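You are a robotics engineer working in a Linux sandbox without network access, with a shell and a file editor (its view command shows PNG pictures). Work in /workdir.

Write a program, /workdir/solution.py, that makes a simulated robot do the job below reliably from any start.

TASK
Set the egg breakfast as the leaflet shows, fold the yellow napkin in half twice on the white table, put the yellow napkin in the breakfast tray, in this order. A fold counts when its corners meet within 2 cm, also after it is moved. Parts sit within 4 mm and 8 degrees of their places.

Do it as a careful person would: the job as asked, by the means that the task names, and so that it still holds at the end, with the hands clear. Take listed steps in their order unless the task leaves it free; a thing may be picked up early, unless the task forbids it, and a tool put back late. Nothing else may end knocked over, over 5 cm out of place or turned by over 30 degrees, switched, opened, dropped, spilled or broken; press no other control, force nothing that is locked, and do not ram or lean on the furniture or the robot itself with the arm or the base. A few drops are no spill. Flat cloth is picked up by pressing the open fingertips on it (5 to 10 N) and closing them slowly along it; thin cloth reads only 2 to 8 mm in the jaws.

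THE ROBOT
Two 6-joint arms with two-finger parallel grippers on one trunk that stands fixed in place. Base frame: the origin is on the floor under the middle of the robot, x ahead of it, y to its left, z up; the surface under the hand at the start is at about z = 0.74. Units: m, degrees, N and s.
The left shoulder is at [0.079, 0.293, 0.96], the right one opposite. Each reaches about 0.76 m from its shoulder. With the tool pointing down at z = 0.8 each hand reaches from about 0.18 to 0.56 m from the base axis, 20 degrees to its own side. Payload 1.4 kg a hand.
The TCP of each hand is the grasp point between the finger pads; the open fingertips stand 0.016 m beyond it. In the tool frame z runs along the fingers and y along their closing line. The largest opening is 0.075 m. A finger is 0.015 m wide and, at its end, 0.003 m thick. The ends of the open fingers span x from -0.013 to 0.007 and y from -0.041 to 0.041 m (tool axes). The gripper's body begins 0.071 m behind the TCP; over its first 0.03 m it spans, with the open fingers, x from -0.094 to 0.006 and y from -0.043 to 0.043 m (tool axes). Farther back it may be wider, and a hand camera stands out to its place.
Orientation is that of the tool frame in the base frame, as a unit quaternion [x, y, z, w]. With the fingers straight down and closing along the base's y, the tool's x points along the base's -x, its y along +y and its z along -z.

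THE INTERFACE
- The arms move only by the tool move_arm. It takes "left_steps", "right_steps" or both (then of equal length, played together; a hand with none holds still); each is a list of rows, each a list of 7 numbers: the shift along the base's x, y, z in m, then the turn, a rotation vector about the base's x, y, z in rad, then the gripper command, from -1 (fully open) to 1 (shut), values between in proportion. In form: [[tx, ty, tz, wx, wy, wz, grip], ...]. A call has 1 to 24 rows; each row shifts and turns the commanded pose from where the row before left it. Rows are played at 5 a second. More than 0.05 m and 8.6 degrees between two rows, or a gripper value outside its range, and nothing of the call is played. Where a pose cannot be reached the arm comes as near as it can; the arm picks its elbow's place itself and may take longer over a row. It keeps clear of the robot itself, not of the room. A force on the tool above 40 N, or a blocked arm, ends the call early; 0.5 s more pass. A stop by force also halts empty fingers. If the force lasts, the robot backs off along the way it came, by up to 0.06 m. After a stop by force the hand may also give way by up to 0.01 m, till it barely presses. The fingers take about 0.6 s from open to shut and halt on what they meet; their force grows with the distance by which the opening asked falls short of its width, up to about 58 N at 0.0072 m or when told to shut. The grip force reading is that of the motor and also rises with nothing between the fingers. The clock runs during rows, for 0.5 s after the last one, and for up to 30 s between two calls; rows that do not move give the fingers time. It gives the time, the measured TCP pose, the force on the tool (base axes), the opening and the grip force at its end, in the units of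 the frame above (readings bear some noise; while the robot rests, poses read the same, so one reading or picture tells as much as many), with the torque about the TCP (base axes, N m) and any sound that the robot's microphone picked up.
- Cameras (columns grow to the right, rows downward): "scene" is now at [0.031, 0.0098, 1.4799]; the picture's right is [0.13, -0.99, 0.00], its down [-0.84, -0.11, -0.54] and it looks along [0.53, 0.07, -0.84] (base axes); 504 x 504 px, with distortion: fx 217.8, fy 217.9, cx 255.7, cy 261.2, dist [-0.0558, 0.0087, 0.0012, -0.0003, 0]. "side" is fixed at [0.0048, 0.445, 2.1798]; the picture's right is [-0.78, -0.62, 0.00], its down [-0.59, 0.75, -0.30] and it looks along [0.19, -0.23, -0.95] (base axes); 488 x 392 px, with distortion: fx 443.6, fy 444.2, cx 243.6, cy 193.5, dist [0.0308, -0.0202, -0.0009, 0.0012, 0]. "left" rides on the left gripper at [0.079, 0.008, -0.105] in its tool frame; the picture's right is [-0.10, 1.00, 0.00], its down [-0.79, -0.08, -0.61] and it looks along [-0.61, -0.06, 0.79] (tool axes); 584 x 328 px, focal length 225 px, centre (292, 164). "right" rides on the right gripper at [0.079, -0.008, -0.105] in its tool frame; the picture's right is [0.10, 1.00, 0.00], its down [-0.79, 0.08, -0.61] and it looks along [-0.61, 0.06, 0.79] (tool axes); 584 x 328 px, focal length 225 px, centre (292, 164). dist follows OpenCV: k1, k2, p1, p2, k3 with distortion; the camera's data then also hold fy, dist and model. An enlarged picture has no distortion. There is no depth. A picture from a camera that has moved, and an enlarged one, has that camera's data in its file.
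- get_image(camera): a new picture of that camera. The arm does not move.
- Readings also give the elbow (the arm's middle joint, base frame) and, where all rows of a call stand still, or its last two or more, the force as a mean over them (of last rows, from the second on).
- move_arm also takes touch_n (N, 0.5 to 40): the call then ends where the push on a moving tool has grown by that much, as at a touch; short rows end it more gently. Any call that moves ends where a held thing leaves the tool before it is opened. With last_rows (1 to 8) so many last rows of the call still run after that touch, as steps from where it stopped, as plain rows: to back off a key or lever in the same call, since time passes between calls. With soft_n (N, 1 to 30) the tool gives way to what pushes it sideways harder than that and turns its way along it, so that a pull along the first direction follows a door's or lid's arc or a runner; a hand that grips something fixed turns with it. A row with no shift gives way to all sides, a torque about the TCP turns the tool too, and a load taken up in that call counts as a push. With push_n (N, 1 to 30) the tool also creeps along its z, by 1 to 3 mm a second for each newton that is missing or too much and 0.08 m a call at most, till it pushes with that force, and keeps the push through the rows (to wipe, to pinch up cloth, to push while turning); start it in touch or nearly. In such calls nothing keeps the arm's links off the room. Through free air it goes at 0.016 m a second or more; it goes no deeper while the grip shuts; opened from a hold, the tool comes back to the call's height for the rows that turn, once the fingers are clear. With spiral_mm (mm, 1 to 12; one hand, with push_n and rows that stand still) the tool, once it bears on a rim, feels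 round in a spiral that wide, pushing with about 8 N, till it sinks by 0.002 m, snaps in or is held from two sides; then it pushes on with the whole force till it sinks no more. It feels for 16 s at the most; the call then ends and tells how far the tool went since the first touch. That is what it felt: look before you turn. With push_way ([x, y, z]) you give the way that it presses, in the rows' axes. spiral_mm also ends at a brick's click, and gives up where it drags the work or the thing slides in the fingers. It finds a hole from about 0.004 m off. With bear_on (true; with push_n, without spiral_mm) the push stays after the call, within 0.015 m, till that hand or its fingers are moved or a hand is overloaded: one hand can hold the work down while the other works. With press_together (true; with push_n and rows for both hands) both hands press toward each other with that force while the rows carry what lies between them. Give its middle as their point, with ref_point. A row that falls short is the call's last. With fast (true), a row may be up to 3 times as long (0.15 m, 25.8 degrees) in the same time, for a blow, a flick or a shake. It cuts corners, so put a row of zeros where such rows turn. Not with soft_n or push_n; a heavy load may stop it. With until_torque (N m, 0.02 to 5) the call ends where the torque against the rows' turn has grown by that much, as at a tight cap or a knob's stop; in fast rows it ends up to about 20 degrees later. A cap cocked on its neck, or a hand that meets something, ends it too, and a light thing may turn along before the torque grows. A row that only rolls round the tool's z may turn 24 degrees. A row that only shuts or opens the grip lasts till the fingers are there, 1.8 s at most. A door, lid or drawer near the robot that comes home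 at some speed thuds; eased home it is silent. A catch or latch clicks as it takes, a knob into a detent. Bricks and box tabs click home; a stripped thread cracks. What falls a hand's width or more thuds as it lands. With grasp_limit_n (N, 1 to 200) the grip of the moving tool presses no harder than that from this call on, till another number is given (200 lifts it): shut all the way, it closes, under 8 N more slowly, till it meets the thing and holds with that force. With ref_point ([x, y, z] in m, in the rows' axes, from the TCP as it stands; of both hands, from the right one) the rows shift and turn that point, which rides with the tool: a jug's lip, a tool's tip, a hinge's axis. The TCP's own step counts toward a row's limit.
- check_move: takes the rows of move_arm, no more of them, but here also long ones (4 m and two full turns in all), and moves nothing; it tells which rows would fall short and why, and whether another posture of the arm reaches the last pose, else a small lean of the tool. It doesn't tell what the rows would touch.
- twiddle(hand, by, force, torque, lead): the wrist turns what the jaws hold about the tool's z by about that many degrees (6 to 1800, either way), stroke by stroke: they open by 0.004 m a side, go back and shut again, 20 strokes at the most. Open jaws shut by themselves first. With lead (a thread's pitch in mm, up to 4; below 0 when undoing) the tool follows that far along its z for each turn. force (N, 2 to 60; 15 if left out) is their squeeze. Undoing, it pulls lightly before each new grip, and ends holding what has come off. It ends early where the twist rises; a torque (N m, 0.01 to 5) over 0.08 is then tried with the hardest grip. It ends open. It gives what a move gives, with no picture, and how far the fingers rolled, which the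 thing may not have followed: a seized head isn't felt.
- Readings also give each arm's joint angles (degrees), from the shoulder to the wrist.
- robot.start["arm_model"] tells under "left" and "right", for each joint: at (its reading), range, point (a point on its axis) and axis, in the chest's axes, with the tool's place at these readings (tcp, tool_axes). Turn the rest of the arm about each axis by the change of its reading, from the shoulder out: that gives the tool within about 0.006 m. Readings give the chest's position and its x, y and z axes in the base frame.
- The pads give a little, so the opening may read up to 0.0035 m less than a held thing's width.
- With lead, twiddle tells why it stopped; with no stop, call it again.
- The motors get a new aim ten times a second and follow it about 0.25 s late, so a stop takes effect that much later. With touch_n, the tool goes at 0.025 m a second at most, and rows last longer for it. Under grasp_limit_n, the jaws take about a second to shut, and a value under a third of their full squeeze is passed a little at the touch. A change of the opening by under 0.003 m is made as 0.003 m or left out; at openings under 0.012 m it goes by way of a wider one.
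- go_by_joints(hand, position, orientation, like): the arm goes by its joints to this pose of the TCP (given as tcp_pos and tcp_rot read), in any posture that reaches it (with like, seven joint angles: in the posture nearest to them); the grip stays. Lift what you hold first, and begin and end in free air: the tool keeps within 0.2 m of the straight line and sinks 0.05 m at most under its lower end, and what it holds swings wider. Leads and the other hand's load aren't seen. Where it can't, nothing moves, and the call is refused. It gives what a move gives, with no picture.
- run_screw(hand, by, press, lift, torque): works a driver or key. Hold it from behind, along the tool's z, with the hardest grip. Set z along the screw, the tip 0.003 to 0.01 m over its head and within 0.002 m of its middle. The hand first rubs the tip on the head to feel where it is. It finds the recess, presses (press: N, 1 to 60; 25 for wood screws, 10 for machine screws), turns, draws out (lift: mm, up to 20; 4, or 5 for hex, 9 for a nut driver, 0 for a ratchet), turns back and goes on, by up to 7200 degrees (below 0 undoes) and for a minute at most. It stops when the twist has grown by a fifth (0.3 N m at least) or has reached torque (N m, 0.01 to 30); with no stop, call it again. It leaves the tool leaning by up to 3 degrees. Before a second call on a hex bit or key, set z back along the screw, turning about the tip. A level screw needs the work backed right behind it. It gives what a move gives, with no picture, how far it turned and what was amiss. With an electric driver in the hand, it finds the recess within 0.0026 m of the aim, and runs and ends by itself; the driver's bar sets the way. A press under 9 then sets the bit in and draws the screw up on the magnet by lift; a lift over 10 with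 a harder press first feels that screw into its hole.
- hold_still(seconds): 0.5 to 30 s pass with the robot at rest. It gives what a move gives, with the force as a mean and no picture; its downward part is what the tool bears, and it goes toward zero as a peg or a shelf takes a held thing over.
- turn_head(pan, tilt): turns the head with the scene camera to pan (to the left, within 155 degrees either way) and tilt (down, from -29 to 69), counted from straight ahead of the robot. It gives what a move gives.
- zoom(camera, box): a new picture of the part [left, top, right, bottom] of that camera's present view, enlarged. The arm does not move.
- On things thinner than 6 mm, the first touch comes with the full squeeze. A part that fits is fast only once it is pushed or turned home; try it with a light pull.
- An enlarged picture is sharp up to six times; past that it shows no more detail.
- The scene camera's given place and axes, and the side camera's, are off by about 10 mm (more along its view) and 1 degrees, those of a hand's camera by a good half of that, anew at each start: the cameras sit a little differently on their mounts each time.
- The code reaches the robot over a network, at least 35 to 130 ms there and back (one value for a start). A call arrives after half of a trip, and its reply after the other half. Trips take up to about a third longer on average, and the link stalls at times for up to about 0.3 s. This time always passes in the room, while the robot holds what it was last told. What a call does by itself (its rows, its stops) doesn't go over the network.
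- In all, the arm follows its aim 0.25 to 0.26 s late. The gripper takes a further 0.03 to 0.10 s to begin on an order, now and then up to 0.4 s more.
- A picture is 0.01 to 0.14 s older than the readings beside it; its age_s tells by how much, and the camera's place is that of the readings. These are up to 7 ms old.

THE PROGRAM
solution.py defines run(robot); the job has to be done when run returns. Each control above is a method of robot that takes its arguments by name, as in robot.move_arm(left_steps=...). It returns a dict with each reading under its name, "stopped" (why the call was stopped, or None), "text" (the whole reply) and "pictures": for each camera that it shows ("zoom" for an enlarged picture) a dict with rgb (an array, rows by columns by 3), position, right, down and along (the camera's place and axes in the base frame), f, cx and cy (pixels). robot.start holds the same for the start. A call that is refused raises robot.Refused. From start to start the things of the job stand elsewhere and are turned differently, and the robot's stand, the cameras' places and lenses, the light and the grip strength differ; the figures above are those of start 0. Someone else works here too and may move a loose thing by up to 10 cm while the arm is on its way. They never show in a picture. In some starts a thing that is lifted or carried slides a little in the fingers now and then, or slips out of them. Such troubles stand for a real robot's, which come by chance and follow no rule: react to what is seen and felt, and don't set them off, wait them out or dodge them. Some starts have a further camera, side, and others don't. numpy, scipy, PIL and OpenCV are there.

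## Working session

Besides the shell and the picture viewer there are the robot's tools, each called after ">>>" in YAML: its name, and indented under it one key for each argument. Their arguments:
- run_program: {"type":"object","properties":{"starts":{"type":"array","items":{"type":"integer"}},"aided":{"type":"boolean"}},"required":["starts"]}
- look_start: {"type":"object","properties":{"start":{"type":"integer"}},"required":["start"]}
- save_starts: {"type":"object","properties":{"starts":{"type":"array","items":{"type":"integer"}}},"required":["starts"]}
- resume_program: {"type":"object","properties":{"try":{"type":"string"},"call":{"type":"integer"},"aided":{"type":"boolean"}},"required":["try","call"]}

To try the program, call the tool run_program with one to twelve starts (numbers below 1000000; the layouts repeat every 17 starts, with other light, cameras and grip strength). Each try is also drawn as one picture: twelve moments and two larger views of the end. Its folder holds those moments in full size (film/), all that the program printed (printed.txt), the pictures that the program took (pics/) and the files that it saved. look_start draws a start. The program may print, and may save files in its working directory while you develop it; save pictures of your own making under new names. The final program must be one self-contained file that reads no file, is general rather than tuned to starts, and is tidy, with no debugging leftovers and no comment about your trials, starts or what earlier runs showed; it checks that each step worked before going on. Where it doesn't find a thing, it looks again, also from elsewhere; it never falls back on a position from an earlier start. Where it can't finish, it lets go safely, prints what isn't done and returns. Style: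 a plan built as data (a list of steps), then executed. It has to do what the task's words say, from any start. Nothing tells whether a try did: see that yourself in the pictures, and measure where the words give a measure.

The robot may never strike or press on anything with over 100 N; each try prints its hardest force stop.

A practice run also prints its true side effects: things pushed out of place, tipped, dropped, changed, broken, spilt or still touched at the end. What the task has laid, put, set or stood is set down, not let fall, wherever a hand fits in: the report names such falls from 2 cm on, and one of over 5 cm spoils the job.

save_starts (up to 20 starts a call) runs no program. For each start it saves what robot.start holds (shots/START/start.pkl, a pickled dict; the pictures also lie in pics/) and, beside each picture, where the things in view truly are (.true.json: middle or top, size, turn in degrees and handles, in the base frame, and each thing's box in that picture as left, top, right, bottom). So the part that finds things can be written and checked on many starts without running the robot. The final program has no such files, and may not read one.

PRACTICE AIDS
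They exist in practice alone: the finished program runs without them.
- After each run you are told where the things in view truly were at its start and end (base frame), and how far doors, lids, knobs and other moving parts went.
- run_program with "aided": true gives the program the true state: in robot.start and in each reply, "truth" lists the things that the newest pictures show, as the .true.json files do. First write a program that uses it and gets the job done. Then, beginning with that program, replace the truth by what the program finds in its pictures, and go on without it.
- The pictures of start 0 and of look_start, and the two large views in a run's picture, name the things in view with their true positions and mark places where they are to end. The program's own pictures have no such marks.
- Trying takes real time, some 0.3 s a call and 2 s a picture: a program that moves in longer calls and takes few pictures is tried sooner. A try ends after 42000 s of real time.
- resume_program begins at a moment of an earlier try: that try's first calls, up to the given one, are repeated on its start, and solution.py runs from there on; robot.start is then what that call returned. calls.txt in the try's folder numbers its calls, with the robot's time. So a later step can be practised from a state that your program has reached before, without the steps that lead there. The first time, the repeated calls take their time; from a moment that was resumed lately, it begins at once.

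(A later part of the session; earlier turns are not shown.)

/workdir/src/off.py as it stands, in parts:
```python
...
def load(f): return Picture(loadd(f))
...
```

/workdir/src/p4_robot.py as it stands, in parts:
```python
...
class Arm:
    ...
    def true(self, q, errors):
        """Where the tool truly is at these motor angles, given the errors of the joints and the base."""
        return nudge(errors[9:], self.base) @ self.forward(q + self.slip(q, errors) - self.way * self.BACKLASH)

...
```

```bash
cd /workdir && cat src/p1_math.py src/p2_vision.py src/p3_shapes.py
```

```text
"""Sets the egg breakfast, folds the napkin twice and lays it in the tray.

Everything is found by fitting the outlines of known shapes to camera pictures.  Poses are 4 x 4
matrices in the base frame; lengths are metres and angles radians, unless a name says degrees.
"""
import cv2
import numpy as np
from scipy.ndimage import maximum_filter, uniform_filter1d
from scipy.spatial.transform import Rotation

MM = 1e-3
DEG = np.pi / 180
TABLE = 0.74
X, Y, Z = np.eye(3)


class Trouble(Exception):
    """A step didn't go as planned."""


# ---------------------------------------------------------------- geometry

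def unit(v):
    v = np.asarray(v, float)
    return v / (np.linalg.norm(v, axis=-1, keepdims=True) + 1e-12)


def norm(v):
    return float(np.linalg.norm(v))


def wrap(angle):
    return (angle + np.pi) % (2 * np.pi) - np.pi


def heading(v):
    return float(np.arctan2(v[1], v[0]))


def rot(vector):
    return cv2.Rodrigues(np.asarray(vector, float))[0]


def rotvec(matrix):
    return Rotation.from_matrix(matrix[:3, :3]).as_rotvec()


def pose(position=(0, 0, 0), rotation=None):
    T = np.eye(4)
    T[:3, 3] = position
    if rotation is not None:
        T[:3, :3] = rotation
    return T


def inv(T):
    return pose(-T[:3, :3].T @ T[:3, 3], T[:3, :3].T)


def apply(T, points):
    return np.asarray(points) @ T[:3, :3].T + T[:3, 3]


def shifted(T, by):
    return pose(T[:3, 3] + by, T[:3, :3])


def nudge(x, pivot):
    """The motion that turns by x[3:] about the pivot and then shifts by x[:3]."""
    R = rot(x[3:])
    return pose(pivot + x[:3] - R @ pivot, R)


def motion(T, pivot):
    """The inverse of nudge."""
    return np.r_[apply(T, pivot) - pivot, rotvec(T)]


def blend(A, B, share):
    return nudge(share * motion(B @ inv(A), A[:3, 3]), A[:3, 3]) @ A


def spread(shift, turn):
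    """The covariance of a pose from its standard deviations."""
    return np.diag(np.r_[np.ones(3) * shift, np.ones(3) * turn] ** 2)


def pointing(yaw, tilt=0.0, lean=0.0):
    """A tool rotation: fingers down, tipped towards the heading yaw by tilt and to its left by lean."""
    return rot(yaw * Z) @ rot(lean * X) @ rot(-tilt * Y) @ np.diag([-1.0, 1.0, -1.0])


def segment(a, b, n):
    """Points along a straight edge, each with the step to the next."""
    a, b = np.asarray(a, float), np.asarray(b, float)
    return np.c_[a + (np.arange(n)[:, None] + 0.5) / n * (b - a), np.tile((b - a) / n, (n, 1))]


def circle(centre, radius, n):
    """Points and steps round a level circle, anticlockwise."""
    a = np.arange(n) * 2 * np.pi / n
    c, s = np.cos(a), np.sin(a)
    return np.c_[centre + radius * np.c_[c, s, 0 * a], a[1] * radius * np.c_[-s, c, 0 * a]]


def backwards(edges):
    return edges * [1, 1, 1, -1, -1, -1]


# ---------------------------------------------------------------- pictures and outline fitting

class Picture:
    """An undistorted picture.  Its channels are log brightness, log red/blue and log red/green."""

    def __init__(self, data):
        self.rgb = data['rgb']
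        self.size = np.array(self.rgb.shape[1::-1])
        self.pose = self.placed(data)
        self.f, self.centre = data['f'], np.array([data['cx'], data['cy']]) - 0.5
        log = np.log(cv2.GaussianBlur(self.rgb.astype(np.float32), (0, 0), 0.7) + 12)
        self.channels = np.dstack([log.mean(2), log[..., 0] - log[..., 2], log[..., 0] - log[..., 1]])
        self.blocked = np.zeros(self.rgb.shape[:2], np.uint8)

    @staticmethod
    def placed(data):
        """The camera's pose as the robot gives it."""
        axes = np.array([data['right'], data['down'], data['along']]).T
        return pose(data['position'], Rotation.from_matrix(axes).as_matrix())

    @property
    def eye(self):
        return self.pose[:3, 3]

    def depth(self, points):
        return (points - self.eye) @ self.pose[:3, 2]

    def project(self, points):
        C = (points - self.eye) @ self.pose[:3, :3]
        return C[..., :2] / np.maximum(C[..., 2:], 1e-3) * self.f + self.centre

    def onto(self, pixels, z):
        """Where the pixels' rays meet the level plane at height z."""
        flat = (np.asarray(pixels, float) - self.centre) / self.f
        rays = flat @ self.pose[:3, :2].T + self.pose[:3, 2]
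        return self.eye + rays * ((z - self.eye[2]) / rays[..., 2:])

    def shows(self, pixels, border=3):
        inside = ((pixels > border) & (pixels < self.size - 1 - border)).all(-1)
        at = np.clip(pixels, 0, self.size - 1).astype(int)
        return inside & (self.blocked[at[..., 1], at[..., 0]] == 0)

    def block(self, points, grow=2):
        """Rules out the part of the picture that a convex body covers."""
        points = points[self.depth(points) > 0.01]
        if len(points) > 2:
            hull = cv2.convexHull(np.clip(self.project(points), -3e4, 3e4).astype(np.int32))
            cv2.fillConvexPoly(self.blocked, hull, 1)
            cv2.polylines(self.blocked, [hull], True, 1, 2 * int(grow) + 1)


def sample(image, pixels):
    pixels = pixels.astype(np.float32)
    return cv2.remap(image, pixels[..., 0], pixels[..., 1], cv2.INTER_LINEAR, borderMode=cv2.BORDER_REPLICATE)


# Edges run so that the body is on their left as the camera sees it.  An edge detector gets the steps
# of the channels across an edge, from the body outwards, and tells how much each looks like its edge.

def any_edge(step):
    return (step[..., 0] / 0.035) ** 2 + (step[..., 1] / 0.03) ** 2


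def lit_edge(step):
    return (np.minimum(step[..., 0], -0.3 * step[..., 0]) / 0.03) ** 2


def dark_edge(step):
    return (np.maximum(step[..., 0], 0) / 0.08) ** 2


def gated(step, colour_change):
    """Edges count as far as the colour changes across them in the expected way."""
    return np.clip(5 * uniform_filter1d(colour_change, 5, axis=-1), 0, 1) ** 2 * any_edge(step)


def wood_edge(step):
    return gated(step, (0.17 * step[..., 1] - step[..., 2]) / 0.11)


def blue_edge(step):
    return gated(step, step[..., 1] / 0.3)


def warm_edge(step):
    return gated(step, -step[..., 1] / 0.3)


class Edges:
    """Model edges laid over one picture, with the edge strength found along each one's normal."""

    def __init__(self, picture, T, edges, detector, reach):
        points = apply(T, edges[:, :3])
        pixels = picture.project(points)
        seen = picture.shows(pixels) & (picture.depth(points) > 0.02)
        self.picture, self.points, self.pixels = picture, points[seen], pixels[seen]
        self.count = int(seen.sum())
        if self.count:
            step = 10 * (picture.project(self.points + 0.1 * edges[seen, 3:] @ T[:3, :3].T) - self.pixels)
            along, self.share = unit(step), np.minimum(np.linalg.norm(step, axis=1) / 5, 1)
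            self.normal = np.c_[-along[:, 1], along[:, 0]]
            stops = np.arange(-reach - 0.5, reach + 1)
            across = self.pixels[:, None] + stops[:, None] * self.normal[:, None]
            values = sum(sample(picture.channels, across + k * along[:, None]) for k in (-1.5, 0, 1.5)) / 3
            self.offsets = stops[1:] - 0.5
            self.strength = detector(np.diff(values, axis=1)) * picture.shows(across[:, 1:], 1)

    def pull(self, x, pivot, width):
        """Normal equations that draw the edges, moved by x, to the picture's edges nearby."""
        picture, points = self.picture, apply(nudge(x, pivot), self.points)
        pixels = picture.project(points)
        offset = ((pixels - self.pixels) * self.normal).sum(1)
        weights = self.strength * np.exp(-0.5 * ((self.offsets - offset[:, None]) / width) ** 2)
        total = weights.sum(1)
        miss = weights @ self.offsets / (total + 1e-12) - offset
        trust = self.share * total / (total + 1) / (1 + (2 * miss / width) ** 2)
        inward = -((pixels - picture.centre) * self.normal).sum(1)
        gradient = np.c_[picture.f * self.normal, inward] @ picture.pose[:3, :3].T / picture.depth(points)[:, None]
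        J = np.c_[gradient, np.cross(points - pivot - x[:3], gradient)]
        return J.T @ (J * trust[:, None]), J.T @ (trust * miss), trust.sum()


class Fit:
    """A shape's pose, refined from T by its edges in some pictures.

    The covariance is that of a motion about the pivot.  The search starts `within` so many metres of
    the model's edges.  support is the share of the visible model edges that the pictures bear out.
    """

    def __init__(self, shape, pictures, T, covariance, within, pivot=None):
        self.pivot = T[:3, 3] if pivot is None else pivot
        prior, x = np.linalg.inv(covariance), np.zeros(6)
        self.information, self.support, self.count = np.zeros((6, 6)), 0.0, 0
        scales = [p.f / max(float(p.depth(T[:3, 3])), 0.1) for p in pictures]
        width = within / 2
        while True:
            widths = [max(width * scale, 1.2) for scale in scales]
            now = nudge(x, self.pivot) @ T
            sets = [(Edges(p, now, edges, detector, int(2.5 * w + 2)), w) for p, w in zip(pictures, widths)
                    for edges, detector in shape.edges(apply(inv(now), p.eye), p.f)]
            sets = [(edges, w) for edges, w in sets if edges.count]
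            if not sets:
                break
            start, pivot_now = x.copy(), self.pivot + x[:3]
            for _ in range(5):
                pulls = [(edges.pull(x - start, pivot_now, w), 1 / w ** 2) for edges, w in sets]
                self.information = sum(p[0] * weight for p, weight in pulls)
                drive = sum(p[1] * weight for p, weight in pulls)
                x = x + np.linalg.solve(self.information + prior, drive - prior @ x)
            self.count = sum(edges.share.sum() for edges, _ in sets)
            self.support = sum(p[2] for p, _ in pulls) / self.count
            if max(widths) <= 1.2:
                break
            width /= 2
        self.x, self.pose = x, nudge(x, self.pivot) @ T
        self.covariance = np.linalg.inv(self.information + prior)
        self.strain = float(x @ prior @ x)


# ---------------------------------------------------------------- the shapes of the things

def facing(edges, eye, up=Z):
    """Turns edges of a face round if the camera sees that face from behind."""
    return edges if (eye - edges[0, :3]) @ up > 0 else backwards(edges)


def rectangle(x0, x1, y0, y1, z, step):
    corners = np.array([[x0, y0, z], [x1, y0, z], [x1, y1, z], [x0, y1, z]])
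    return [segment(a, b, max(2, int(norm(b - a) / step))) for a, b in zip(corners, np.roll(corners, -1, 0))]


class Tray:
    """The breakfast tray: y runs towards its row of rings, and z from its underside."""
    HALF, HEIGHT, FLOOR, WALL = np.array([120, 172]) * MM, 22 * MM, 6 * MM, 8 * MM
    RING_Y, RING_TOP, RING_WALL, ROUND = 133.8 * MM, 12 * MM, 4 * MM, 2 * MM
    RINGS = [(-84 * MM, 19.7 * MM), (-27 * MM, 16.7 * MM), (27 * MM, 16.7 * MM), (84 * MM, 19.7 * MM)]
    REST_X, REST_Y, REST_SEAT, REST_TOP = 22 * MM, 80 * MM, 14 * MM, 19 * MM
    DIVIDER, DIVIDER_TOP = (50 * MM, 56 * MM), 14 * MM
    BED = np.array([0, -57, 6]) * MM

    def edges(self, eye, f):
        (w, l), outline = self.HALF, []
        for side in rectangle(-w, w, -l, l, 0, 6 * MM):
            out = unit(np.cross(side[0, 3:], Z))
            beyond = (eye - side[0, :3]) @ out
            if beyond < 0:
                grazed = unit((eye[2] - self.HEIGHT) * out - beyond * Z)
                side[:, :3] += self.HEIGHT * Z + self.ROUND * (grazed - out - Z)
            outline.append(side[1:-1])
        tops = []
        for x, radius in self.RINGS:
            centre = np.array([x, self.RING_Y, self.RING_TOP])
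            tops += [circle(centre, radius + self.RING_WALL, 40), backwards(circle(centre, radius, 36))]
        tops = np.vstack(tops)
        rays = eye - tops[:, :3]
        at_rim = tops[:, :3] + rays * (self.HEIGHT - self.RING_TOP) / rays[:, 2:]
        in_sight = (np.abs(at_rim[:, :2]) < self.HALF - self.WALL - MM).all(1)
        resolved = f * self.RING_WALL * rays[:, 2] / (rays ** 2).sum(1) > 2.2
        return [(np.vstack(outline), wood_edge), (tops[in_sight & resolved], lit_edge)]


class Turned:
    """A body of revolution about z, given by the radii and heights (mm) of its profile from the foot up."""

    def __init__(self, profile, detector, lines=(), smooth=False):
        self.r, self.h = np.array(profile, float).T * MM
        self.radius, self.height, self.detector, self.lines = self.r.max(), self.h[-1], detector, lines
        lengths = np.r_[0, np.cumsum(np.hypot(np.diff(self.r), np.diff(self.h)))]
        s = np.linspace(0, lengths[-1], 1 + int(lengths[-1] / (1.5 * MM)))
        r, h = np.interp(s, lengths, self.r), np.interp(s, lengths, self.h)
        self.side = np.c_[r[1:] + r[:-1], h[1:] + h[:-1]] / 2, unit(np.c_[np.diff(h), -np.diff(r)])
        self.rims = [] if smooth else [circle(h * Z, r, 60) for r, h in zip(self.r, self.h) if r > 0.45 * self.radius]
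        self.surface = np.vstack([circle(h * Z, r, 16)[:, :3] for r, h in zip(r[::3], h[::3])] +
                                 [circle(self.height * Z, self.r[-1], 16)[:, :3]])

    def distance(self, points):
        """Roughly how far the points lie outside the body."""
        z = points[..., 2]
        out = np.hypot(points[..., 0], points[..., 1]) - np.interp(z, self.h, self.r)
        over = np.maximum(-z, z - self.height)
        return np.where((out > 0) & (over > 0), np.hypot(out, over), np.maximum(out, over))

    def clear(self, edges, eye, steps):
        rays = unit(edges[:, :3] - eye)
        return self.distance(edges[:, None, :3] + steps[:, None] * rays[:, None]).min(1) > -0.12 * MM

    def outline(self, eye):
        (r, h), (nr, nh) = self.side[0].T, self.side[1].T
        cosine = (r - nh * (eye[2] - h) / np.maximum(nr, 1e-3)) / max(np.hypot(eye[0], eye[1]), 1e-6)
        r, h, nr, nh, cosine = (v[np.abs(cosine) < 1] for v in (r, h, nr, nh, cosine))
        found = []
        for sign in (-1, 1):
            angle = heading(eye) + sign * np.arccos(cosine)
            out = np.c_[np.cos(angle), np.sin(angle), 0 * angle]
            points = out * r[:, None] + h[:, None] * Z
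            found.append(np.c_[points, 1.5 * MM * unit(np.cross(eye - points, out * nr[:, None] + nh[:, None] * Z))])
        found += [facing(rim, eye) for rim in self.rims]
        found = np.vstack(found)
        steps = np.array([0.7, 1.5, 3, 6, 10, 15, 21, 28, 36]) * MM
        return found[self.clear(found, eye, np.r_[-steps, steps])]

    def edges(self, eye, f):
        sets = [(self.outline(eye), self.detector)]
        for r, h in self.lines:
            line = circle(h * MM * Z, r * MM, 48)
            sets.append((line[self.clear(line, eye, -np.array([1, 3, 8, 20]) * MM)], any_edge))
        return sets


class Egg(Turned):
    def __init__(self, detector, waist=24.5, power=2.0):
        a = np.linspace(-np.pi / 2, np.pi / 2, 61)
        h = 28.5 * (1 + np.sin(a))
        r = np.cos(a) * (1 - 0.15 * np.sin(a))
        super().__init__(np.c_[21 * r / r.max(), h], detector, smooth=True)

    def outline(self, eye):
        """Points spread evenly round the outline, found as the hull of the surface seen from the eye."""
        view = unit(eye - self.height / 2 * Z)
        across = unit(np.cross(view, Z + 1e-3 * X))
        angles = np.arange(64) * np.pi / 32
        ways = np.cos(angles)[:, None] * across + np.sin(angles)[:, None] * np.cross(view, across)
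        normals = unit(ways + view * self.radius / norm(eye - self.height / 2 * Z))
        level = np.hypot(normals[:, 0], normals[:, 1])
        k = (level[:, None] * self.r + normals[:, 2:] * self.h).argmax(1)
        points = np.c_[unit(normals[:, :2]) * self.r[k, None], self.h[k]]
        return np.c_[points, 2.3 * MM * unit(np.cross(eye - points, normals))]


TRAY = Tray()
CUP = Turned([(19, 0), (19, 5), (7.5, 10), (7.5, 15), (22.7, 31), (23.5, 40.5), (22.3, 42)], blue_edge, [(19.7, 42)])
SHAKER = [(15.5, 0), (16, 0.7), (16, 49), (12, 55), (6, 56)]
SALT, PEPPER = Turned(SHAKER, any_edge, [(16, 44)]), Turned(SHAKER, any_edge, [(16, 44)])
BROWN_EGG, WHITE_EGG = Egg(any_edge), Egg(any_edge)


class Fingers:
    """The outline of the fingers as the hand's own camera sees it, in the tool frame."""
    BACK = np.array([[6, 2.66, 15.5], [5.4, 7.58, -9.8], [5.6, 22.03, -45]]) * MM
    HULL = np.array([[7, 0, 16], [7, 3, 16], [-5, 0, 16], [-13, 0, 8], [-42, 0, -20], [7, 7.6, -10]]) * MM
    ROOT = np.array([[7, 0, -10], [7, 7.6, -10], [-32, 0, -10], [7, 23, -45], [7, 25, -70], [7, -40, -70],
                     [-94, 0, -60], [-94, 23, -70], [-42, 0, -20]]) * MM

    def __init__(self, gap):
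        self.gap = gap

    def both(self, points):
        return [(points + self.gap / 2 * Y) * [1, side, 1] for side in (-1, 1)]

    def edges(self, eye, f):
        found = []
        for side, (tip, knee, root) in zip((-1, 1), self.both(self.BACK)):
            end = np.array([6 * MM, side * (self.gap / 2 + 1.5 * MM), 16 * MM])
            edges = np.vstack([segment(root, knee, 18)[3:-1], segment(knee, tip, 10)[1:-1],
                               segment(end + side * 0.5 * MM * Y, end - side * 0.5 * MM * Y, 3)])
            found.append(edges if side > 0 else backwards(edges))
        return [(np.vstack(found), dark_edge)]
```

```bash
cd /workdir && cat src/p4_robot.py src/p5_belief.py src/p7_cell.py
```

```text
# ---------------------------------------------------------------- the robot

OPEN = 75 * MM
TIP = 16 * MM * Z


class Arm:
    """One arm's kinematics and readings, and the aim that its soft joints need to reach a pose."""
    UPPER, FORE, WRIST, HAND = 0.264, np.array([0.245, 0, 0.06]), 0.074, np.array([0.044, 0, 0.1664])
    FLANGE = np.array([[0, 0, 1.0], [0, 1, 0], [-1, 0, 0]])
    LOW, HIGH = np.radians([[-140, -85, 24, -86, -86, -115], [140, 114, 165, 86, 86, 115]])
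    FRICTION = np.radians([0.3, 0.85, 0.6, 0.5, 0.35, 0.4])
    STIFFNESS = np.array([80, 80, 80, 10, 10, 10])
    BACKLASH = np.radians([0.18, 0, 0, 0.05, 0.07, 0.1])

    def __init__(self, side, start):
        self.side, self.sign = side, 1 if side == 'left' else -1
        self.base = np.array(start['chest position']) + [0.06, 0.3 * self.sign, 0]
        self.errors = np.zeros(15)
        self.read(start)
        self.aim, self.goal, self.way, self.opening = self.forward(self.q), self.q, np.zeros(6), OPEN
        self.push = np.zeros(3)
        self.lag = np.c_[np.zeros(6), self.FRICTION]
        self.doubt = np.array([np.diag([f, f / 4]) ** 2 for f in self.FRICTION])
        self.mount = inv(self.aim) @ Picture.placed(start['pictures'][side])

    def read(self, reply):
        turn = Rotation.from_quat(reply[self.side + '_tcp_rot']).as_matrix()
        self.q = self.inverse(pose(reply[self.side + '_tcp_pos'], turn))
        self.gap = reply[self.side + '_finger_gap']
        self.force = np.array(reply[self.side + '_wrist_force'])

    def links(self, q):
        """The places of the elbow and of the wrist's two joints, and the tool's pose."""
        plane = rot(q[0] * Z)
        elbow = self.base + plane @ (0.02 * X + self.UPPER * rot(q[1] * Y) @ Z)
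        knuckle = elbow + plane @ rot((q[1] + q[2] - np.pi / 2) * Y) @ self.FORE
        hand = plane @ rot((q[1] + q[2] + q[3] - np.pi / 2) * Y)
        wrist = knuckle + self.WRIST * hand[:, 0]
        R = hand @ rot(q[4] * Z) @ rot(q[5] * X) @ self.FLANGE
        return elbow, knuckle, wrist, pose(wrist + R @ self.HAND, R)

    def forward(self, q):
        return self.links(q)[3]

    def inverse(self, T):
        """The joint angles for a pose; beyond the arm's reach the elbow is under its limit."""
        wrist = apply(T, -self.HAND) - self.base
        swing = heading(wrist)
        M = rot(-swing * Z) @ T[:3, :3] @ self.FLANGE.T
        pitch = np.arctan2(-M[2, 0], M[0, 0])
        out = np.hypot(wrist[0], wrist[1]) - 0.02 - self.WRIST * np.cos(pitch)
        up = wrist[2] + self.WRIST * np.sin(pitch)
        fore = norm(self.FORE)
        bend = np.arccos(np.clip((out ** 2 + up ** 2 - self.UPPER ** 2 - fore ** 2) / (2 * self.UPPER * fore), -1, 1))
        shoulder = np.arctan2(out, up) - np.arctan2(fore * np.sin(bend), self.UPPER + fore * np.cos(bend))
        elbow = bend + np.arctan2(self.FORE[2], self.FORE[0])
        return np.array([swing, shoulder, elbow, wrap(pitch + np.pi / 2 - shoulder - elbow),
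                         np.arcsin(np.clip(M[1, 0], -1, 1)), np.arctan2(-M[1, 2], M[1, 1])])

    def slip(self, q, errors):
        """How far the links stand from the motors' angles: by a fixed offset and by their weight."""
        upper, fore, hand = np.sin(q[1]), np.sin(q[1] + q[2] - 0.24), np.sin(q[1] + q[2] + q[3])
        return errors[:6] + np.r_[0, errors[6:9] * [upper + 0.6 * fore, fore + 0.4 * hand, hand], 0, 0]

    def true(self, q, errors):
        """Where the tool truly is at these motor angles, given the errors of the joints and the base."""
        return nudge(errors[9:], self.base) @ self.forward(q + self.slip(q, errors) - self.way * self.BACKLASH)

    @property
    def pose(self):
        return self.true(self.q, self.errors)

    @property
    def target(self):
        """The true pose that the tool was last sent to."""
        return self.true(self.goal, self.errors)

    def joints(self, T):
        """The motor angles that bring the tool truly to a pose."""
        q = self.inverse(inv(nudge(self.errors[9:], self.base)) @ T)
        return q - self.slip(q - self.errors[:6], self.errors) + self.way * self.BACKLASH

    def margin(self, T):
        """How far the joints stay from their limits at a pose; below zero it is out of reach."""
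        q = self.joints(T)
        return float(np.minimum(q - self.LOW, self.HIGH - q).min())

    def line(self, T, speed=0.12, start=None):
        """Poses, one for each row, that ease along the straight line to T."""
        start = self.target if start is None else start
        step = motion(T @ inv(start), start[:3, 3])
        return [blend(start, T, s) for s in eased(max(norm(step[:3]), 0.25 * norm(step[3:])), speed)]

    def sweep(self, T, speed=0.16):
        """Poses that ease to T by an even turn of all joints."""
        a, b = self.inverse(self.target), self.inverse(T)
        length = max(norm(T[:3, 3] - self.target[:3, 3]), np.abs((b - a) * [0.45, 0.4, 0.35, 0.25, 0.25, 0.25]).max())
        return [self.forward(a + s * (b - a)) for s in eased(length, speed)]

    def aim_at(self, T):
        """The pose to command: each joint is aimed past its goal by as much as it trails."""
        step = self.joints(T) - self.goal
        self.way = np.where(np.abs(step) > 0.04 * DEG, np.sign(step), self.way)
        self.goal = np.where(np.abs(step) > 0.04 * DEG, self.joints(T), self.goal)
        return self.forward(self.goal + self.lag[:, 0] + self.way * self.lag[:, 1] + self.give(self.goal))

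    def give(self, q):
        """How far the joints give way when the fingertips exert the push."""
        if not self.push.any():
            return np.zeros(6)
        tips = np.array([apply(self.forward(q + step), TIP) for step in 1e-5 * np.eye(7, 6)])
        return (tips[:6] - tips[6]) / 1e-5 @ self.push / self.STIFFNESS

    def learn(self, before):
        """Updates the joints' lags after a free move from the angles `before`."""
        trailing = self.inverse(self.aim) - self.q
        travel = norm(self.q - before)
        for j, way in enumerate(self.way):
            self.doubt[j] += np.diag([0.3, 0.15]) ** 2 * self.FRICTION[j] ** 2 * (0.05 + min(travel, 1))
            h = np.array([1, way])
            noise = 0.06 * DEG if way else self.FRICTION[j]
            gain = self.doubt[j] @ h / (h @ self.doubt[j] @ h + noise ** 2)
            self.lag[j] += gain * (trailing[j] - h @ self.lag[j])
            self.doubt[j] -= np.outer(gain, h @ self.doubt[j])
        self.lag[:, 1] = np.clip(self.lag[:, 1], 0.3 * self.FRICTION, 2.5 * self.FRICTION)

    def lose_track(self):
        """Guesses the command after the robot has changed it by itself."""
        self.goal = self.q
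        self.aim = self.forward(self.q + self.way * self.lag[:, 1])
        self.lag[:, 0] = 0
        self.doubt[:, 0, 0] += (2 * self.FRICTION) ** 2


def eased(length, speed):
    """The shares of a way that are done after each row, with a soft start and end."""
    n = max(1, int(np.ceil(5 * length / speed + min(2.0, length / (3 * MM)) - 1)))
    rates = np.minimum(np.minimum(np.arange(n) + 1, n - np.arange(n)), 2.5)
    return np.cumsum(rates) / rates.sum()


def grip_command(opening):
    return float(np.clip(1 - 2 * opening / OPEN, -1, 1))


class Body:
    """Both arms and the cameras."""

    def __init__(self, robot):
        self.robot = robot
        self.left, self.right = self.arms = [Arm(side, robot.start) for side in ('left', 'right')]
        self.lenses = dict(robot.start['pictures'])

    def call(self, control, **arguments):
        reply = getattr(self.robot, control)(**arguments)
        for arm in self.arms:
            arm.read(reply)
        return reply

    def play(self, aims, openings=None, **options):
        """Commands the aims, a list of poses for each arm, row by row.  Returns the last reply."""
        rows = {arm: [] for arm in aims}
        for k in range(max(map(len, aims.values()))):
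            steps = {}
            for arm, path in aims.items():
                aim = path[min(k, len(path) - 1)]
                steps[arm], arm.aim = motion(aim @ inv(arm.aim), arm.aim[:3, 3]), aim
                if openings and arm in openings:
                    arm.opening = openings[arm][min(k, len(openings[arm]) - 1)]
            parts = 1 + int(max(max(norm(s[:3]) / 0.049, norm(s[3:]) / (8.4 * DEG)) for s in steps.values()))
            for arm, step in steps.items():
                rows[arm] += [[*(step / parts).tolist(), grip_command(arm.opening)]] * parts
        count = len(next(iter(rows.values())))
        size = int(np.ceil(count / np.ceil(count / 24)))
        for k in range(0, count, size):
            reply = self.call('move_arm', **{arm.side + '_steps': r[k:k + size] for arm, r in rows.items()}, **options)
            if reply['stopped']:
                for arm in aims:
                    arm.lose_track()
                break
        return reply

    def move(self, paths, openings=None, rest=0, free=True, **options):
        """Takes the tools along true poses.  Only a move through free air teaches the joints' lags."""
        before = {arm: arm.q for arm in paths}
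        for arm, path in paths.items():
            if arm.margin(path[-1]) < -1.5 * DEG:
                raise Trouble(f'the {arm.side} arm cannot reach there')
        aims = {arm: [arm.aim_at(T) for T in path + path[-1:] * rest] for arm, path in paths.items()}
        reply = self.play(aims, openings, **options)
        if reply['stopped'] and free:
            raise Trouble('a move was stopped: ' + str(reply['stopped']))
        for arm in paths:
            if free:
                arm.learn(before[arm])
        return reply

    def park(self, *arms):
        """Swings arms to the sides, out of the scene camera's view of the table."""
        self.move({arm: arm.sweep(arm.forward(np.radians([72 * arm.sign, 14, 82, 80, 0, 0])), 0.2) for arm in arms})

    def settle(self, targets, within=0.6 * MM, tries=4):
        """Corrects the tools until they rest at their targets."""
        for _ in range(tries):
            off = {arm: T for arm, T in targets.items() if norm(arm.pose[:3, 3] - T[:3, 3]) > within}
            if not off:
                break
            for arm in off:
                arm.goal = arm.q
            self.move({arm: [T] for arm, T in off.items()}, rest=1)

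    def grip(self, arm, opening, rows=1, **options):
        """Changes the opening evenly over so many rows."""
        openings = np.linspace(min(arm.opening, OPEN), opening, rows + 1)[1:]
        return self.play({arm: [arm.aim] * rows}, {arm: openings}, **options)

    def picture(self, camera, box=None):
        """The camera's whole picture, or an enlarged part of it."""
        if box is None:
            return Picture(self.robot.get_image(camera=camera)['pictures'][camera])
        return Picture(self.robot.zoom(camera=camera, box=[int(round(v)) for v in box])['pictures']['zoom'])

# ---------------------------------------------------------------- calibration

class Belief:
    """A Kalman filter over the tray's pose and the errors of the cameras' mounts and of the arms."""
    SCENE, TRAY = slice(0, 6), slice(6, 9)
    JOINTS, MOUNT = {'left': slice(9, 24), 'right': slice(30, 45)}, {'left': slice(24, 30), 'right': slice(45, 51)}

    def __init__(self, body):
        self.body = body
        joints, sag = np.radians([0.8, 1, 1, 2, 2, 2]), np.radians([0.4, 0.6, 0.3])
        base, mount = np.r_[[4 * MM] * 3, [0.3 * DEG] * 3], np.r_[3 * MM, 3 * MM, 6 * MM, [0.35 * DEG] * 3]
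        scene = np.r_[7 * MM, 7 * MM, 15 * MM, [0.8 * DEG] * 3]
        self.P = np.diag(np.r_[scene, np.zeros(3), np.tile(np.r_[joints, sag, base, mount], 2)] ** 2)
        self.x = np.zeros(len(self.P))

    @property
    def tray(self):
        return self.tray_at(self.x)

    def tray_at(self, x):
        east, north, turn = x[self.TRAY]
        return pose([east, north, TABLE], rot(turn * Z))

    def put_tray(self, T, shift=8 * MM, turn=3 * DEG):
        """Forgets where the tray was, and takes T as the new guess."""
        self.x[self.TRAY] = T[0, 3], T[1, 3], heading(T[:, 0])
        self.P[self.TRAY], self.P[:, self.TRAY] = 0, 0
        self.P[self.TRAY, self.TRAY] = np.diag([shift, shift, turn]) ** 2

    def mount(self, arm, x):
        return arm.mount @ nudge(x[self.MOUNT[arm.side]], np.zeros(3))

    def camera(self, arm, x):
        """The true pose of an arm's camera or, with no arm, of the scene camera."""
        if arm is None:
            return Picture.placed(self.body.lenses['scene']) @ nudge(x[self.SCENE], np.zeros(3))
        return arm.true(arm.q, x[self.JOINTS[arm.side]]) @ self.mount(arm, x)

    def look(self, arm=None, around=None):
        """A picture with its true pose: the whole view, or one enlarged to hold the points `around`."""
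        name = arm.side if arm else 'scene'
        lens, camera = self.body.lenses[name], self.camera(arm, self.x)
        picture = self.body.picture(name, None if around is None else frame(lens, apply(inv(camera), around)))
        if arm:
            arm.q = arm.inverse(picture.pose @ inv(arm.mount))
        picture.pose = self.camera(arm, self.x)
        if arm:
            fingers = Fingers(arm.gap)
            for part in fingers.both(fingers.HULL) + fingers.both(fingers.ROOT):
                picture.block(apply(arm.pose, part), 4 * picture.f / lens['f'])
        return picture

    def observe(self, pictures, shape, relative, slack, within, pivot=None, least=0.3):
        """Fits a shape whose pose in the camera's frame is relative(x), and learns from a good fit."""
        camera = pictures[0].pose
        T = camera @ relative(self.x)
        pivot = T[:3, 3] if pivot is None else pivot
        steps = 1e-5 * np.eye(len(self.x))
        H = np.array([motion(camera @ relative(self.x + step) @ inv(T), pivot) for step in steps]).T / 1e-5
        S = H @ self.P @ H.T + slack
        fit = Fit(shape, pictures, T, S, within, pivot)
        if fit.support < least or fit.count < 20 or fit.strain > 60:
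            return None
        gain = self.P @ H.T @ np.linalg.inv(S)
        self.x += gain @ fit.x
        self.P -= gain @ (S - fit.covariance) @ gain.T
        for arm in self.body.arms:
            arm.errors = self.x[self.JOINTS[arm.side]].copy()
        return fit

    def see_tray(self, arm, pictures, within):
        """Learns from pictures of the tray, and corrects their poses by it."""
        slack = spread(1.2 * MM, 0.25 * DEG) if arm else spread(0.6 * MM, 0.15 * DEG)
        fit = self.observe(pictures, TRAY, lambda x: inv(self.camera(arm, x)) @ self.tray_at(x), slack, within)
        if fit:
            for picture in pictures:
                picture.pose = self.tray @ inv(fit.pose) @ picture.pose
        return fit

    def see_fingers(self, arm, picture):
        """Learns from the fingers' outline how the hand's camera is mounted."""
        blocked, picture.blocked = picture.blocked, np.zeros_like(picture.blocked)
        fit = self.observe([picture], Fingers(arm.gap), lambda x: inv(self.mount(arm, x)),
                           spread(0.3 * MM, 0.1 * DEG), 8 * MM)
        picture.pose, picture.blocked = self.camera(arm, self.x), blocked
        return fit


def frame(lens, points):
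    """The box of a camera's picture, in its own proportions, that holds points of the camera's frame."""
    size = np.array(lens['rgb'].shape[1::-1], float)
    pixels = points[:, :2] / np.maximum(points[:, 2:], 0.02) * lens['f'] + [lens['cx'], lens['cy']]
    low, high = np.clip(pixels.min(0), 0, size), np.clip(pixels.max(0), 0, size)
    half = size * max(((high - low) / size).max(), 1 / 6) / 2
    middle = np.clip((low + high) / 2, half, size - half)
    return np.r_[middle - half, middle + half]

# ---------------------------------------------------------------- the work cell

SAFE = TABLE + 0.14


def box(x0, x1, y0, y1, z0=TABLE, z1=TABLE):
    return np.array([[x, y, z] for x in (x0, x1) for y in (y0, y1) for z in (z0, z1)])


class Cell:
    """The robot together with what it knows of itself and of the tray."""

    def __init__(self, robot):
        self.body = Body(robot)
        self.belief = Belief(self.body)

    def tray_view(self, arm, turn, tilt, lean, distance):
        """A reachable pose, clear of the table, from which the hand's camera has the tray in view."""
        centre = self.belief.tray[:3, 3]
        outward = unit((centre - arm.base) * [1, 1, 0])
        R = pointing(heading(outward) + turn * DEG, tilt * DEG, lean * DEG)
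        position = centre - R @ (arm.mount[:3, 3] + distance * unit([-0.35, 0, 1]))
        position[2] = max(position[2], SAFE)
        for back in np.arange(0, 0.4, 0.02):
            T = pose(position - back * outward, R)
            if arm.margin(T) > 4 * DEG:
                return T
        return None

    def calibrate(self, arm, views):
        body, belief, good = self.body, self.belief, 0
        for view in views:
            T = self.tray_view(arm, *view)
            if T is None:
                continue
            body.move({arm: arm.sweep(T, 0.2)}, rest=1)
            picture = belief.look(arm)
            a=belief.see_fingers(arm, picture)
            fit = belief.see_tray(arm, [picture], 40 * MM if good == 0 else 15 * MM)
            good += fit is not None
            body.robot.say(arm.side,view,'lag',mm(arm.forward(arm.q)[:3,3]-arm.forward(arm.goal)[:3,3]),a and round(a.support,2),fit and (round(fit.support,2),int(fit.count),mm(fit.x),round(fit.strain,1)))
        return good
```

```bash
cd /workdir && cat src/dev.py src/x_cloth.py src/off.py tmp/feas.py
```

```text
# ---- development only
import pickle, time, traceback, base64, zlib
np.set_printoptions(precision=2,suppress=True,linewidth=220,legacy='1.25')
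def strip(r):
    return {a:(b if a!='pictures' else {c:{x:y for x,y in d.items() if x!='rgb'} for c,d in b.items()}) for a,b in r.items() if a!='text'}
class Recorder:
    def __init__(s,robot):
        s.robot=robot; s.start=robot.start; s.Refused=robot.Refused; s.log=[('start',{},strip(robot.start))]; s.truth={}; s.lines=[]; s.t=0; s.t0=time.time(); s.note(robot.start)
    def note(s,r):
        s.t=r.get('t',s.t)
        if 'truth' in r:
            s.seen=r['truth']
            for n in {t['name'] for t in r['truth']}: s.truth[n]=[t for t in r['truth'] if t['name']==n]
    def __getattr__(s,name):
        def call(**k):
            r=getattr(s.robot,name)(**k); s.log.append((name,k,strip(r))); s.note(r); return r
        return call
    def say(s,*a): s.lines.append(f'[{len(s.log)-1} t={s.t:.0f} r={time.time()-s.t0:.0f}] '+' '.join(map(str,a)))
def recorded(fn):
    def run(robot):
        rec=Recorder(robot)
        try: fn(rec)
        except Exception: print(traceback.format_exc()[-1500:])
        finally: pickle.dump(rec.log,open('log.pkl','wb')); open('log.txt','w').write('\n'.join(rec.lines)+'\n')
    return run
def mm(v): return np.round(np.asarray(v)*1000,1)
def true_pose(t): return pose([t['centre'][0],t['centre'][1],TABLE],rot(t['yaw']*DEG*Z))
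VIEWS=[(0,10,0,.42),(35,10,-15,.38),(-30,25,10,.34)]
def setup(robot,sides):
    c=Cell(robot); body=c.body; b=c.belief
    body.park(*body.arms)
    T=true_pose(robot.truth['breakfast tray'][0])
    p=b.look(None,apply(T,box(-.145,.145,-.2,.2,0,.02)))
    b.put_tray(T,1*MM,.4*DEG)
    f=b.see_tray(None,[p],30*MM)
    for a in body.arms[::-1]:
        if a.side in sides:
            c.calibrate(a,VIEWS)
            if a.side=='right': body.park(a)
    return c
def corners(robot): return np.array(robot.truth['yellow napkin'][0]['own_corners'])
def shot(c,label='',around=None):
    robot=c.body.robot; K=corners(robot); y=c.belief.tray[1,3]
    c.belief.look(None,box(.2,.68,y+.08,y+.56) if around is None else around)
    t=robot.truth['yellow napkin'][0]
    robot.say(label,mm(corners(robot)).astype(int).tolist(),t.get('top_z'),t.get('lies_open'))
def tip_pose(point,R):
    tips=np.array([[7,0,16],[-5,0,16],[-13,0,8]])*MM@R.T
    low=tips[:,2].min(); mid=tips[tips[:,2]<low+1*MM].mean(0)
    return pose(np.r_[point[:2]-mid[:2],point[2]-low],R)
def st(arm): return f'z{mm(arm.pose[2,3]-TABLE)} F{arm.force} gap{mm(arm.gap)}'
def pinch(c,arm,point,R,opening,force,step=4*MM,limit=None):
    body=c.body; robot=body.robot
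    T=tip_pose(np.r_[point[:2],TABLE],R)
    up=shifted(T,50*MM*Z)
    body.move({arm:arm.sweep(up)},{arm:[opening]})
    low=shifted(T,9*MM*Z)
    body.move({arm:arm.line(low,.08)},rest=1); body.settle({arm:low},1.5*MM,2)
    robot.say('above',st(arm),mm(motion(arm.pose@inv(low),low[:3,3])))
    r=body.play({arm:[arm.aim]*7},push_n=force,push_way=[0,0,-1])
    robot.say('pressed',st(arm),mm(motion(arm.pose@inv(T),T[:3,3])),r[arm.side+'_torque'],r['stopped'])
    r=body.grip(arm,0,int(opening/step),push_n=force,push_way=[0,0,-1])
    robot.say('closed',st(arm),mm(motion(arm.pose@inv(T),T[:3,3])),r[arm.side+'_gripper_force'],r['stopped'])
    return T
def unpress(c,arm):
    arm.aim=arm.forward(arm.q+arm.way*arm.lag[:,1]+arm.lag[:,0]); arm.goal=arm.q
def hand(point,yaw,tilt,lean=0.):
    R=pointing(yaw,tilt,lean); return pose(point-R@np.array([np.clip(tilt/.3,0,1)*6*MM,0,16*MM]),R)
def least_tilt(arm,keys,start=0):
    for t in np.arange(start,62,2.5)*DEG:
        if min(arm.margin(hand(p,yaw,t,lean)) for p,yaw,lean in keys)>2.5*DEG: return t
    return None
def press(body,Ts,force):
    for k in (1/3,2/3,1):
        pass
    aims={a:[] for a in Ts}
    for a,T in Ts.items():
        path=a.line(T,.03)
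        aims[a]=[a.aim_at(P) for P in path]
        for k in (.33,.66,1,1,1): a.push=-k*force*Z; aims[a].append(a.aim_at(T))
    return body.play(aims)
def pinch2(c,Ts,force=7,opening=OPEN,step=5*MM,ends=None):
    body=c.body; robot=body.robot
    body.move({a:a.sweep(shifted(T,.07*Z)) for a,T in Ts.items()},{a:[opening] for a in Ts})
    low={a:shifted(T,10*MM*Z) for a,T in Ts.items()}
    body.move({a:a.line(T,.08) for a,T in low.items()},rest=1); body.settle(low,1.5*MM,3)
    rep=lambda n,r:[robot.say(n,a.side,st(a),mm(motion(a.pose@inv(T),apply(T,TIP))),r[a.side+'_gripper_force']) for a,T in Ts.items()]
    rep('pressed',press(body,Ts,force))
    n=int(opening/step)
    aims={a:[a.aim_at(blend(T,ends[a],(k+1)/n)) if ends else a.aim for k in range(n)] for a,T in Ts.items()}
    r=body.play({a:v+v[-1:]*2 for a,v in aims.items()},{a:np.linspace(opening,0,n+1)[1:] for a in Ts})
    rep('closed',r)
    for a in Ts: a.push=np.zeros(3)
def through(keys,speed):
    """keys: list of param vectors (first 3 = position); returns eased samples"""
    keys=np.array(keys,float); s=np.r_[0,np.cumsum(np.maximum(np.linalg.norm(np.diff(keys[:,:3],axis=0),axis=1),.17*np.abs(np.diff(keys[:,3]))))]
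    return np.array([np.interp(eased(s[-1],speed)*s[-1],s,k) for k in keys.T]).T
def carry(c,keys,grips,speed=.08):
    """keys: [x,y,z,heading of the line right->left,lean,half,tilt left,tilt right]; grips: {arm:(side,flip)}"""
    rows=through(keys,speed); paths={}
    for a,(side,flip) in grips.items():
        paths[a]=[hand(r[:3]+side*r[5]*np.array([np.cos(r[3]),np.sin(r[3]),0]),r[3]+np.pi*flip,r[6+(a.side=='right')],r[4]*(-1 if flip else 1)) for r in rows]
        m=min(a.margin(T) for T in paths[a])
        if m<0: c.body.robot.say('margin',a.side,m/DEG)
    r=c.body.move(paths,free=False); c.body.robot.say('carried',[(a.side,st(a),mm(a.pose[:3,3]-paths[a][-1][:3,3])) for a in grips],r['stopped'])
# offline helpers
import glob, json, pickle, sys, time
exec(''.join(open(f).read() for f in sorted(glob.glob('/workdir/src/p[0-9]*.py'))))
np.set_printoptions(precision=2,suppress=True,linewidth=220,legacy='1.25')
def loadd(f):
    d=json.load(open(f.replace('.png','.json'))); d['rgb']=cv2.imread(f)[...,::-1].copy(); return d
def load(f): return Picture(loadd(f))
def draw(p,P,col=(255,0,255),k=1,im=None):
    im=cv2.resize(p.rgb,None,fx=k,fy=k,interpolation=cv2.INTER_CUBIC) if im is None else im
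    P=P[p.depth(P)>0.01]
    for u in (p.project(P)+.5)*k-.5:
        if 0<=u[0]<im.shape[1]-2 and 0<=u[1]<im.shape[0]-2: x,y=int(u[0]+.5),int(u[1]+.5); im[y:y+2,x:x+2]=col
    return im
def overlay(p,shape,T,col=(255,0,255),k=1,im=None):
    return draw(p,apply(T,np.vstack([e for e,_ in shape.edges(apply(inv(T),p.eye),p.f)])[:,:3]),col,k,im)
def grid(ims,cols,f='tmp/m.png',scale=1):
    h=max(i.shape[0] for i in ims); w=max(i.shape[1] for i in ims); rows=-(-len(ims)//cols)
    M=np.zeros((rows*h,cols*w,3),np.uint8)
    for k,i in enumerate(ims): M[k//cols*h:k//cols*h+i.shape[0],k%cols*w:k%cols*w+i.shape[1]]=i
    cv2.imwrite(f,cv2.resize(M,None,fx=scale,fy=scale,interpolation=cv2.INTER_AREA)[...,::-1])
class Replay:
    """Plays back a run's replies."""
    class Refused(Exception): pass
    class End(BaseException): pass
    def __init__(s,d,strict=False):
        s.d=d; s.log=pickle.load(open(d+'/log.pkl','rb')); s.k=0; s.strict=strict
        files=sorted(glob.glob(d+'/pics/*.png')); nums=sorted({int(f.split('/')[-1].split('_')[0]) for f in files})
        ks=[k for k,l in enumerate(s.log) if l[2].get('pictures')]
        s.num=dict(zip(ks,nums)) if len(ks)==len(nums) else dict(zip(ks[::-1],nums[::-1])); s.start=s.reply(0)
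    def reply(s,k):
        r=dict(s.log[k][2]); r['pictures']={c:dict(v,rgb=cv2.imread(f'{s.d}/pics/{s.num[k]:03d}_{c}.png')[...,::-1].copy()) for c,v in r.get('pictures',{}).items()}
        return r
    def __getattr__(s,name):
        def call(**k):
            s.k+=1
            if s.k>=len(s.log) or s.log[s.k][0]!=name: raise Replay.End(f'replay ends at {s.k}: {name}')
            return s.reply(s.k)
        return call
def mkpic(o):
    c=o['cam']; p=Picture(dict(rgb=o['rgb'],position=c[:3,3],right=c[:3,0],down=c[:3,1],along=c[:3,2],f=o['f'],cx=o['c'][0]+.5,cy=o['c'][1]+.5)); p.blocked=o['blocked']; return p
def dots(p,shape,T,k,col=(0,255,255),im=None):
    im=cv2.resize(p.rgb,None,fx=k,fy=k,interpolation=cv2.INTER_CUBIC) if im is None else im
    P=apply(T,np.vstack([e for e,_ in shape.edges(apply(inv(T),p.eye),p.f)])[:,:3]); u=p.project(P); u=u[p.shows(u)&(p.depth(P)>.01)]
    for x,y in ((u+.5)*k-.5+.5).astype(int): im[y,x]=col
    return im
def measure(p,T,edges,det,width=1.5):
    """measured offsets along normals, for shape fitting"""
    P=apply(T,edges[:,:3]); u=p.project(P); seen=p.shows(u)&(p.depth(P)>.02)
    E=Edges(p,T,edges,det,int(2.5*width+2))
    if not E.count: return None
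    off=np.zeros(E.count)
    for _ in range(4):
        w=E.strength*np.exp(-.5*((E.offsets-off[:,None])/width)**2); tot=w.sum(1); off=w@E.offsets/(tot+1e-12)
    return seen,E.pixels+off[:,None]*E.normal,E.normal,E.share*tot/(tot+1)/(1+(off/width)**2)
def shapefit(views,model,th,sd,widths=(3,2,1.5,1.2,1.2),psd=(.02,.05)):
    """views: list of [pictures, T]; model(th,eye,ref)->list of (edges,detector) with a fixed count for given ref"""
    th=np.array(th,float); th0=th.copy(); sd=np.array(sd,float); n=len(th)
    for width in widths:
        N=np.diag(1/sd**2); g=(th0-th)/sd**2; keep=[]; ss=sw=0
        for v in views:
            pics,T=v[:2]; Js=[];rs=[];ws=[]; piv=T[:3,3]
            for p in pics:
                eye=apply(inv(T),p.eye); base=model(th,eye,th); pert=[model(th+1e-2*e,eye,th) for e in np.eye(n)]
                for k,(ed,det) in enumerate(base):
                    if len(ed)==0: continue
                    m=measure(p,T,ed,det,width)
                    if m is None: continue
                    seen,u,nn,w=m; f=lambda P:((p.project(P[seen])-u)*nn).sum(1); P=apply(T,ed[:,:3]); r=f(P)
                    J=[(f(apply(nudge(1e-5*e,piv),P))-r)/1e-5 for e in np.eye(6)]+[(f(apply(T,q[k][0][:,:3]))-r)/1e-2 for q in pert]
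                    Js.append(np.array(J).T); rs.append(r); ws.append(w)
            if not Js: continue
            J=np.vstack(Js); r=np.concatenate(rs); w=np.concatenate(ws)/.5**2; ss+=(w*r*r).sum(); sw+=w.sum()
            A=J.T@(J*w[:,None]); b=-J.T@(w*r); A[:6,:6]+=np.linalg.inv(v[2] if len(v)>2 else spread(*psd))
            Ai=np.linalg.inv(A[:6,:6]); N+=A[6:,6:]-A[6:,:6]@Ai@A[:6,6:]; g+=b[6:]-A[6:,:6]@Ai@b[:6]; keep.append((v,Ai,A[:6,6:],b[:6]))
        d=np.linalg.solve(N,g); th+=d
        for v,Ai,B,b in keep: v[1]=nudge(Ai@(b-B@d),v[1][:3,3])@v[1]
    print('rms px',round(np.sqrt(ss/sw),3),'\n th',th,'\n sd',np.sqrt(np.diag(np.linalg.inv(N))))
    return th
exec(open('src/off.py').read()); exec(open('src/dev.py').read()); exec(open('src/x_cloth.py').read())
for i in range(17):
    s=pickle.load(open(f'shots/{i}/start.pkl','rb')); L,R=Arm('left',s),Arm('right',s)
    tr=json.load(open(f'shots/{i}/pics/000_scene.true.json')); tr=tr if isinstance(tr,list) else tr['things']; g=lambda n:[t for t in tr if t['name']==n][0]
    K=np.array(g('yellow napkin')['own_corners']); T=true_pose(g('breakfast tray')); tb=g('white table')['centre']
    if np.argmax(K@[1,-1,0])!=0: K=K[[np.argmax(K@d) for d in ([1,-1,0],[1,1,0],[-1,1,0],[-1,-1,0])]]
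    r=(K[0]+K[3])/2; l=(K[1]+K[2])/2; e=unit(l-r); h=heading(e); r=r+.012*e; l=l-.012*e
    d=lambda t:None if t is None else round(t/DEG)
    tc=apply(T,box(-.12,.12,-.172,.172,0,0))
    print(i,'r',r[:2],'l',l[:2],'h',round(h/DEG),'tiltR',d(least_tilt(R,[(r,h,0)])),d(least_tilt(R,[(r,h,0),(r+.17*Z,h,0)])),'tiltL',d(least_tilt(L,[(l,h,0),(l+.17*Z,h,0)],-10)),d(least_tilt(L,[(l,h+np.pi,0),(l+.17*Z,h+np.pi,0)],-10)),
      'gap to tray',mm(np.abs(apply(inv(T),r)[0])-.12),'tray ymax',tc[:,1].max().round(3),'bed',apply(T,Tray.BED)[:2],'table near/left',round(tb[0]-.34,3),round(tb[1]+.7,2),'nap near',K[2:,0])
```

```bash
cd /workdir && python3 -c "
import json
tr=json.load(open('shots/0/pics/000_scene.true.json'))
tr=tr if isinstance(tr,list) else tr['things']
for t in tr: print(json.dumps(t)[:900])
"; ls shots/0/pics
```

```text
{"name": "breakfast tray", "centre": [0.46, -0.02, 0.751], "size": [0.24, 0.344, 0.022], "yaw": -96.0, "tilt": 0, "foot_top_z": [0.74, 0.762], "box": [240, 234, 317, 323]}
{"name": "egg cup", "centre": [0.412, -0.222, 0.765], "size": [0.047, 0.047, 0.042], "yaw": -91.0, "tilt": 0, "foot_top_z": [0.744, 0.786], "box": [329, 279, 344, 295]}
{"name": "brown boiled egg", "centre": [0.511, -0.377, 0.768], "size": [0.042, 0.042, 0.057], "yaw": -163.0, "tilt": 0, "foot_top_z": [0.74, 0.797], "box": [367, 263, 380, 275]}
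{"name": "egg cup", "centre": [0.43, -0.41, 0.761], "size": [0.047, 0.047, 0.042], "yaw": 118.0, "tilt": 0, "foot_top_z": [0.74, 0.782], "box": [377, 281, 395, 296]}
{"name": "white boiled egg", "centre": [0.487, -0.223, 0.776], "size": [0.042, 0.042, 0.057], "yaw": -91.0, "tilt": 0, "foot_top_z": [0.748, 0.804], "box": [329, 263, 341, 275]}
{"name": "salt shaker", "centre": [0.562, -0.225, 0.772], "size": [0.032, 0.032, 0.056], "yaw": -91.0, "tilt": 0, "foot_top_z": [0.744, 0.8], "box": [329, 248, 339, 260]}
{"name": "pepper shaker", "centre": [0.561, -0.292, 0.772], "size": [0.032, 0.032, 0.056], "yaw": -91.0, "tilt": 0, "foot_top_z": [0.744, 0.8], "box": [345, 249, 356, 262]}
{"name": "wooden egg spoon", "centre": [0.331, -0.255, 0.756], "size": [0.113, 0.023, 0.007], "yaw": -91.0, "tilt": 0, "foot_top_z": [0.753, 0.76], "box": [329, 307, 362, 315]}
{"name": "yellow napkin", "centre": [0.44, 0.292, 0.742], "corners": [[0.259, 0.466, 0.74], [0.259, 0.116, 0.74], [0.619, 0.116, 0.74], [0.619, 0.469, 0.74]], "top_z": 0.758, "own_corners": [[0.619, 0.116, 0.74], [0.619, 0.469, 0.74], [0.259, 0.466, 0.74], [0.259, 0.116, 0.74]], "lies_open": 1.0, "box": [146, 233, 253, 319]}
{"name": "white table", "top": [0.596, -0.19, 0.74], "size": [1.4, 0.68], "yaw": 90.0}
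{"name": "breakfast tray", "top": [0.403, -0.014, 0.746], "size": [0.224, 0.214], "yaw": -96.0}
{"name": "egg cup tray", "centre": [0.436, -0.257, 0.748], "size": [0.138, 0.32, 0.016], "yaw": -91.0, "tilt": 0, "foot_top_z": [0.74, 0.756], "box": [323, 249, 366, 329]}
000_left.json
000_left.png
000_left.true.json
000_right.json
000_right.png
000_right.true.json
000_scene.json
000_scene.png
000_scene.true.json
000_side.json
000_side.png
000_side.true.json
```

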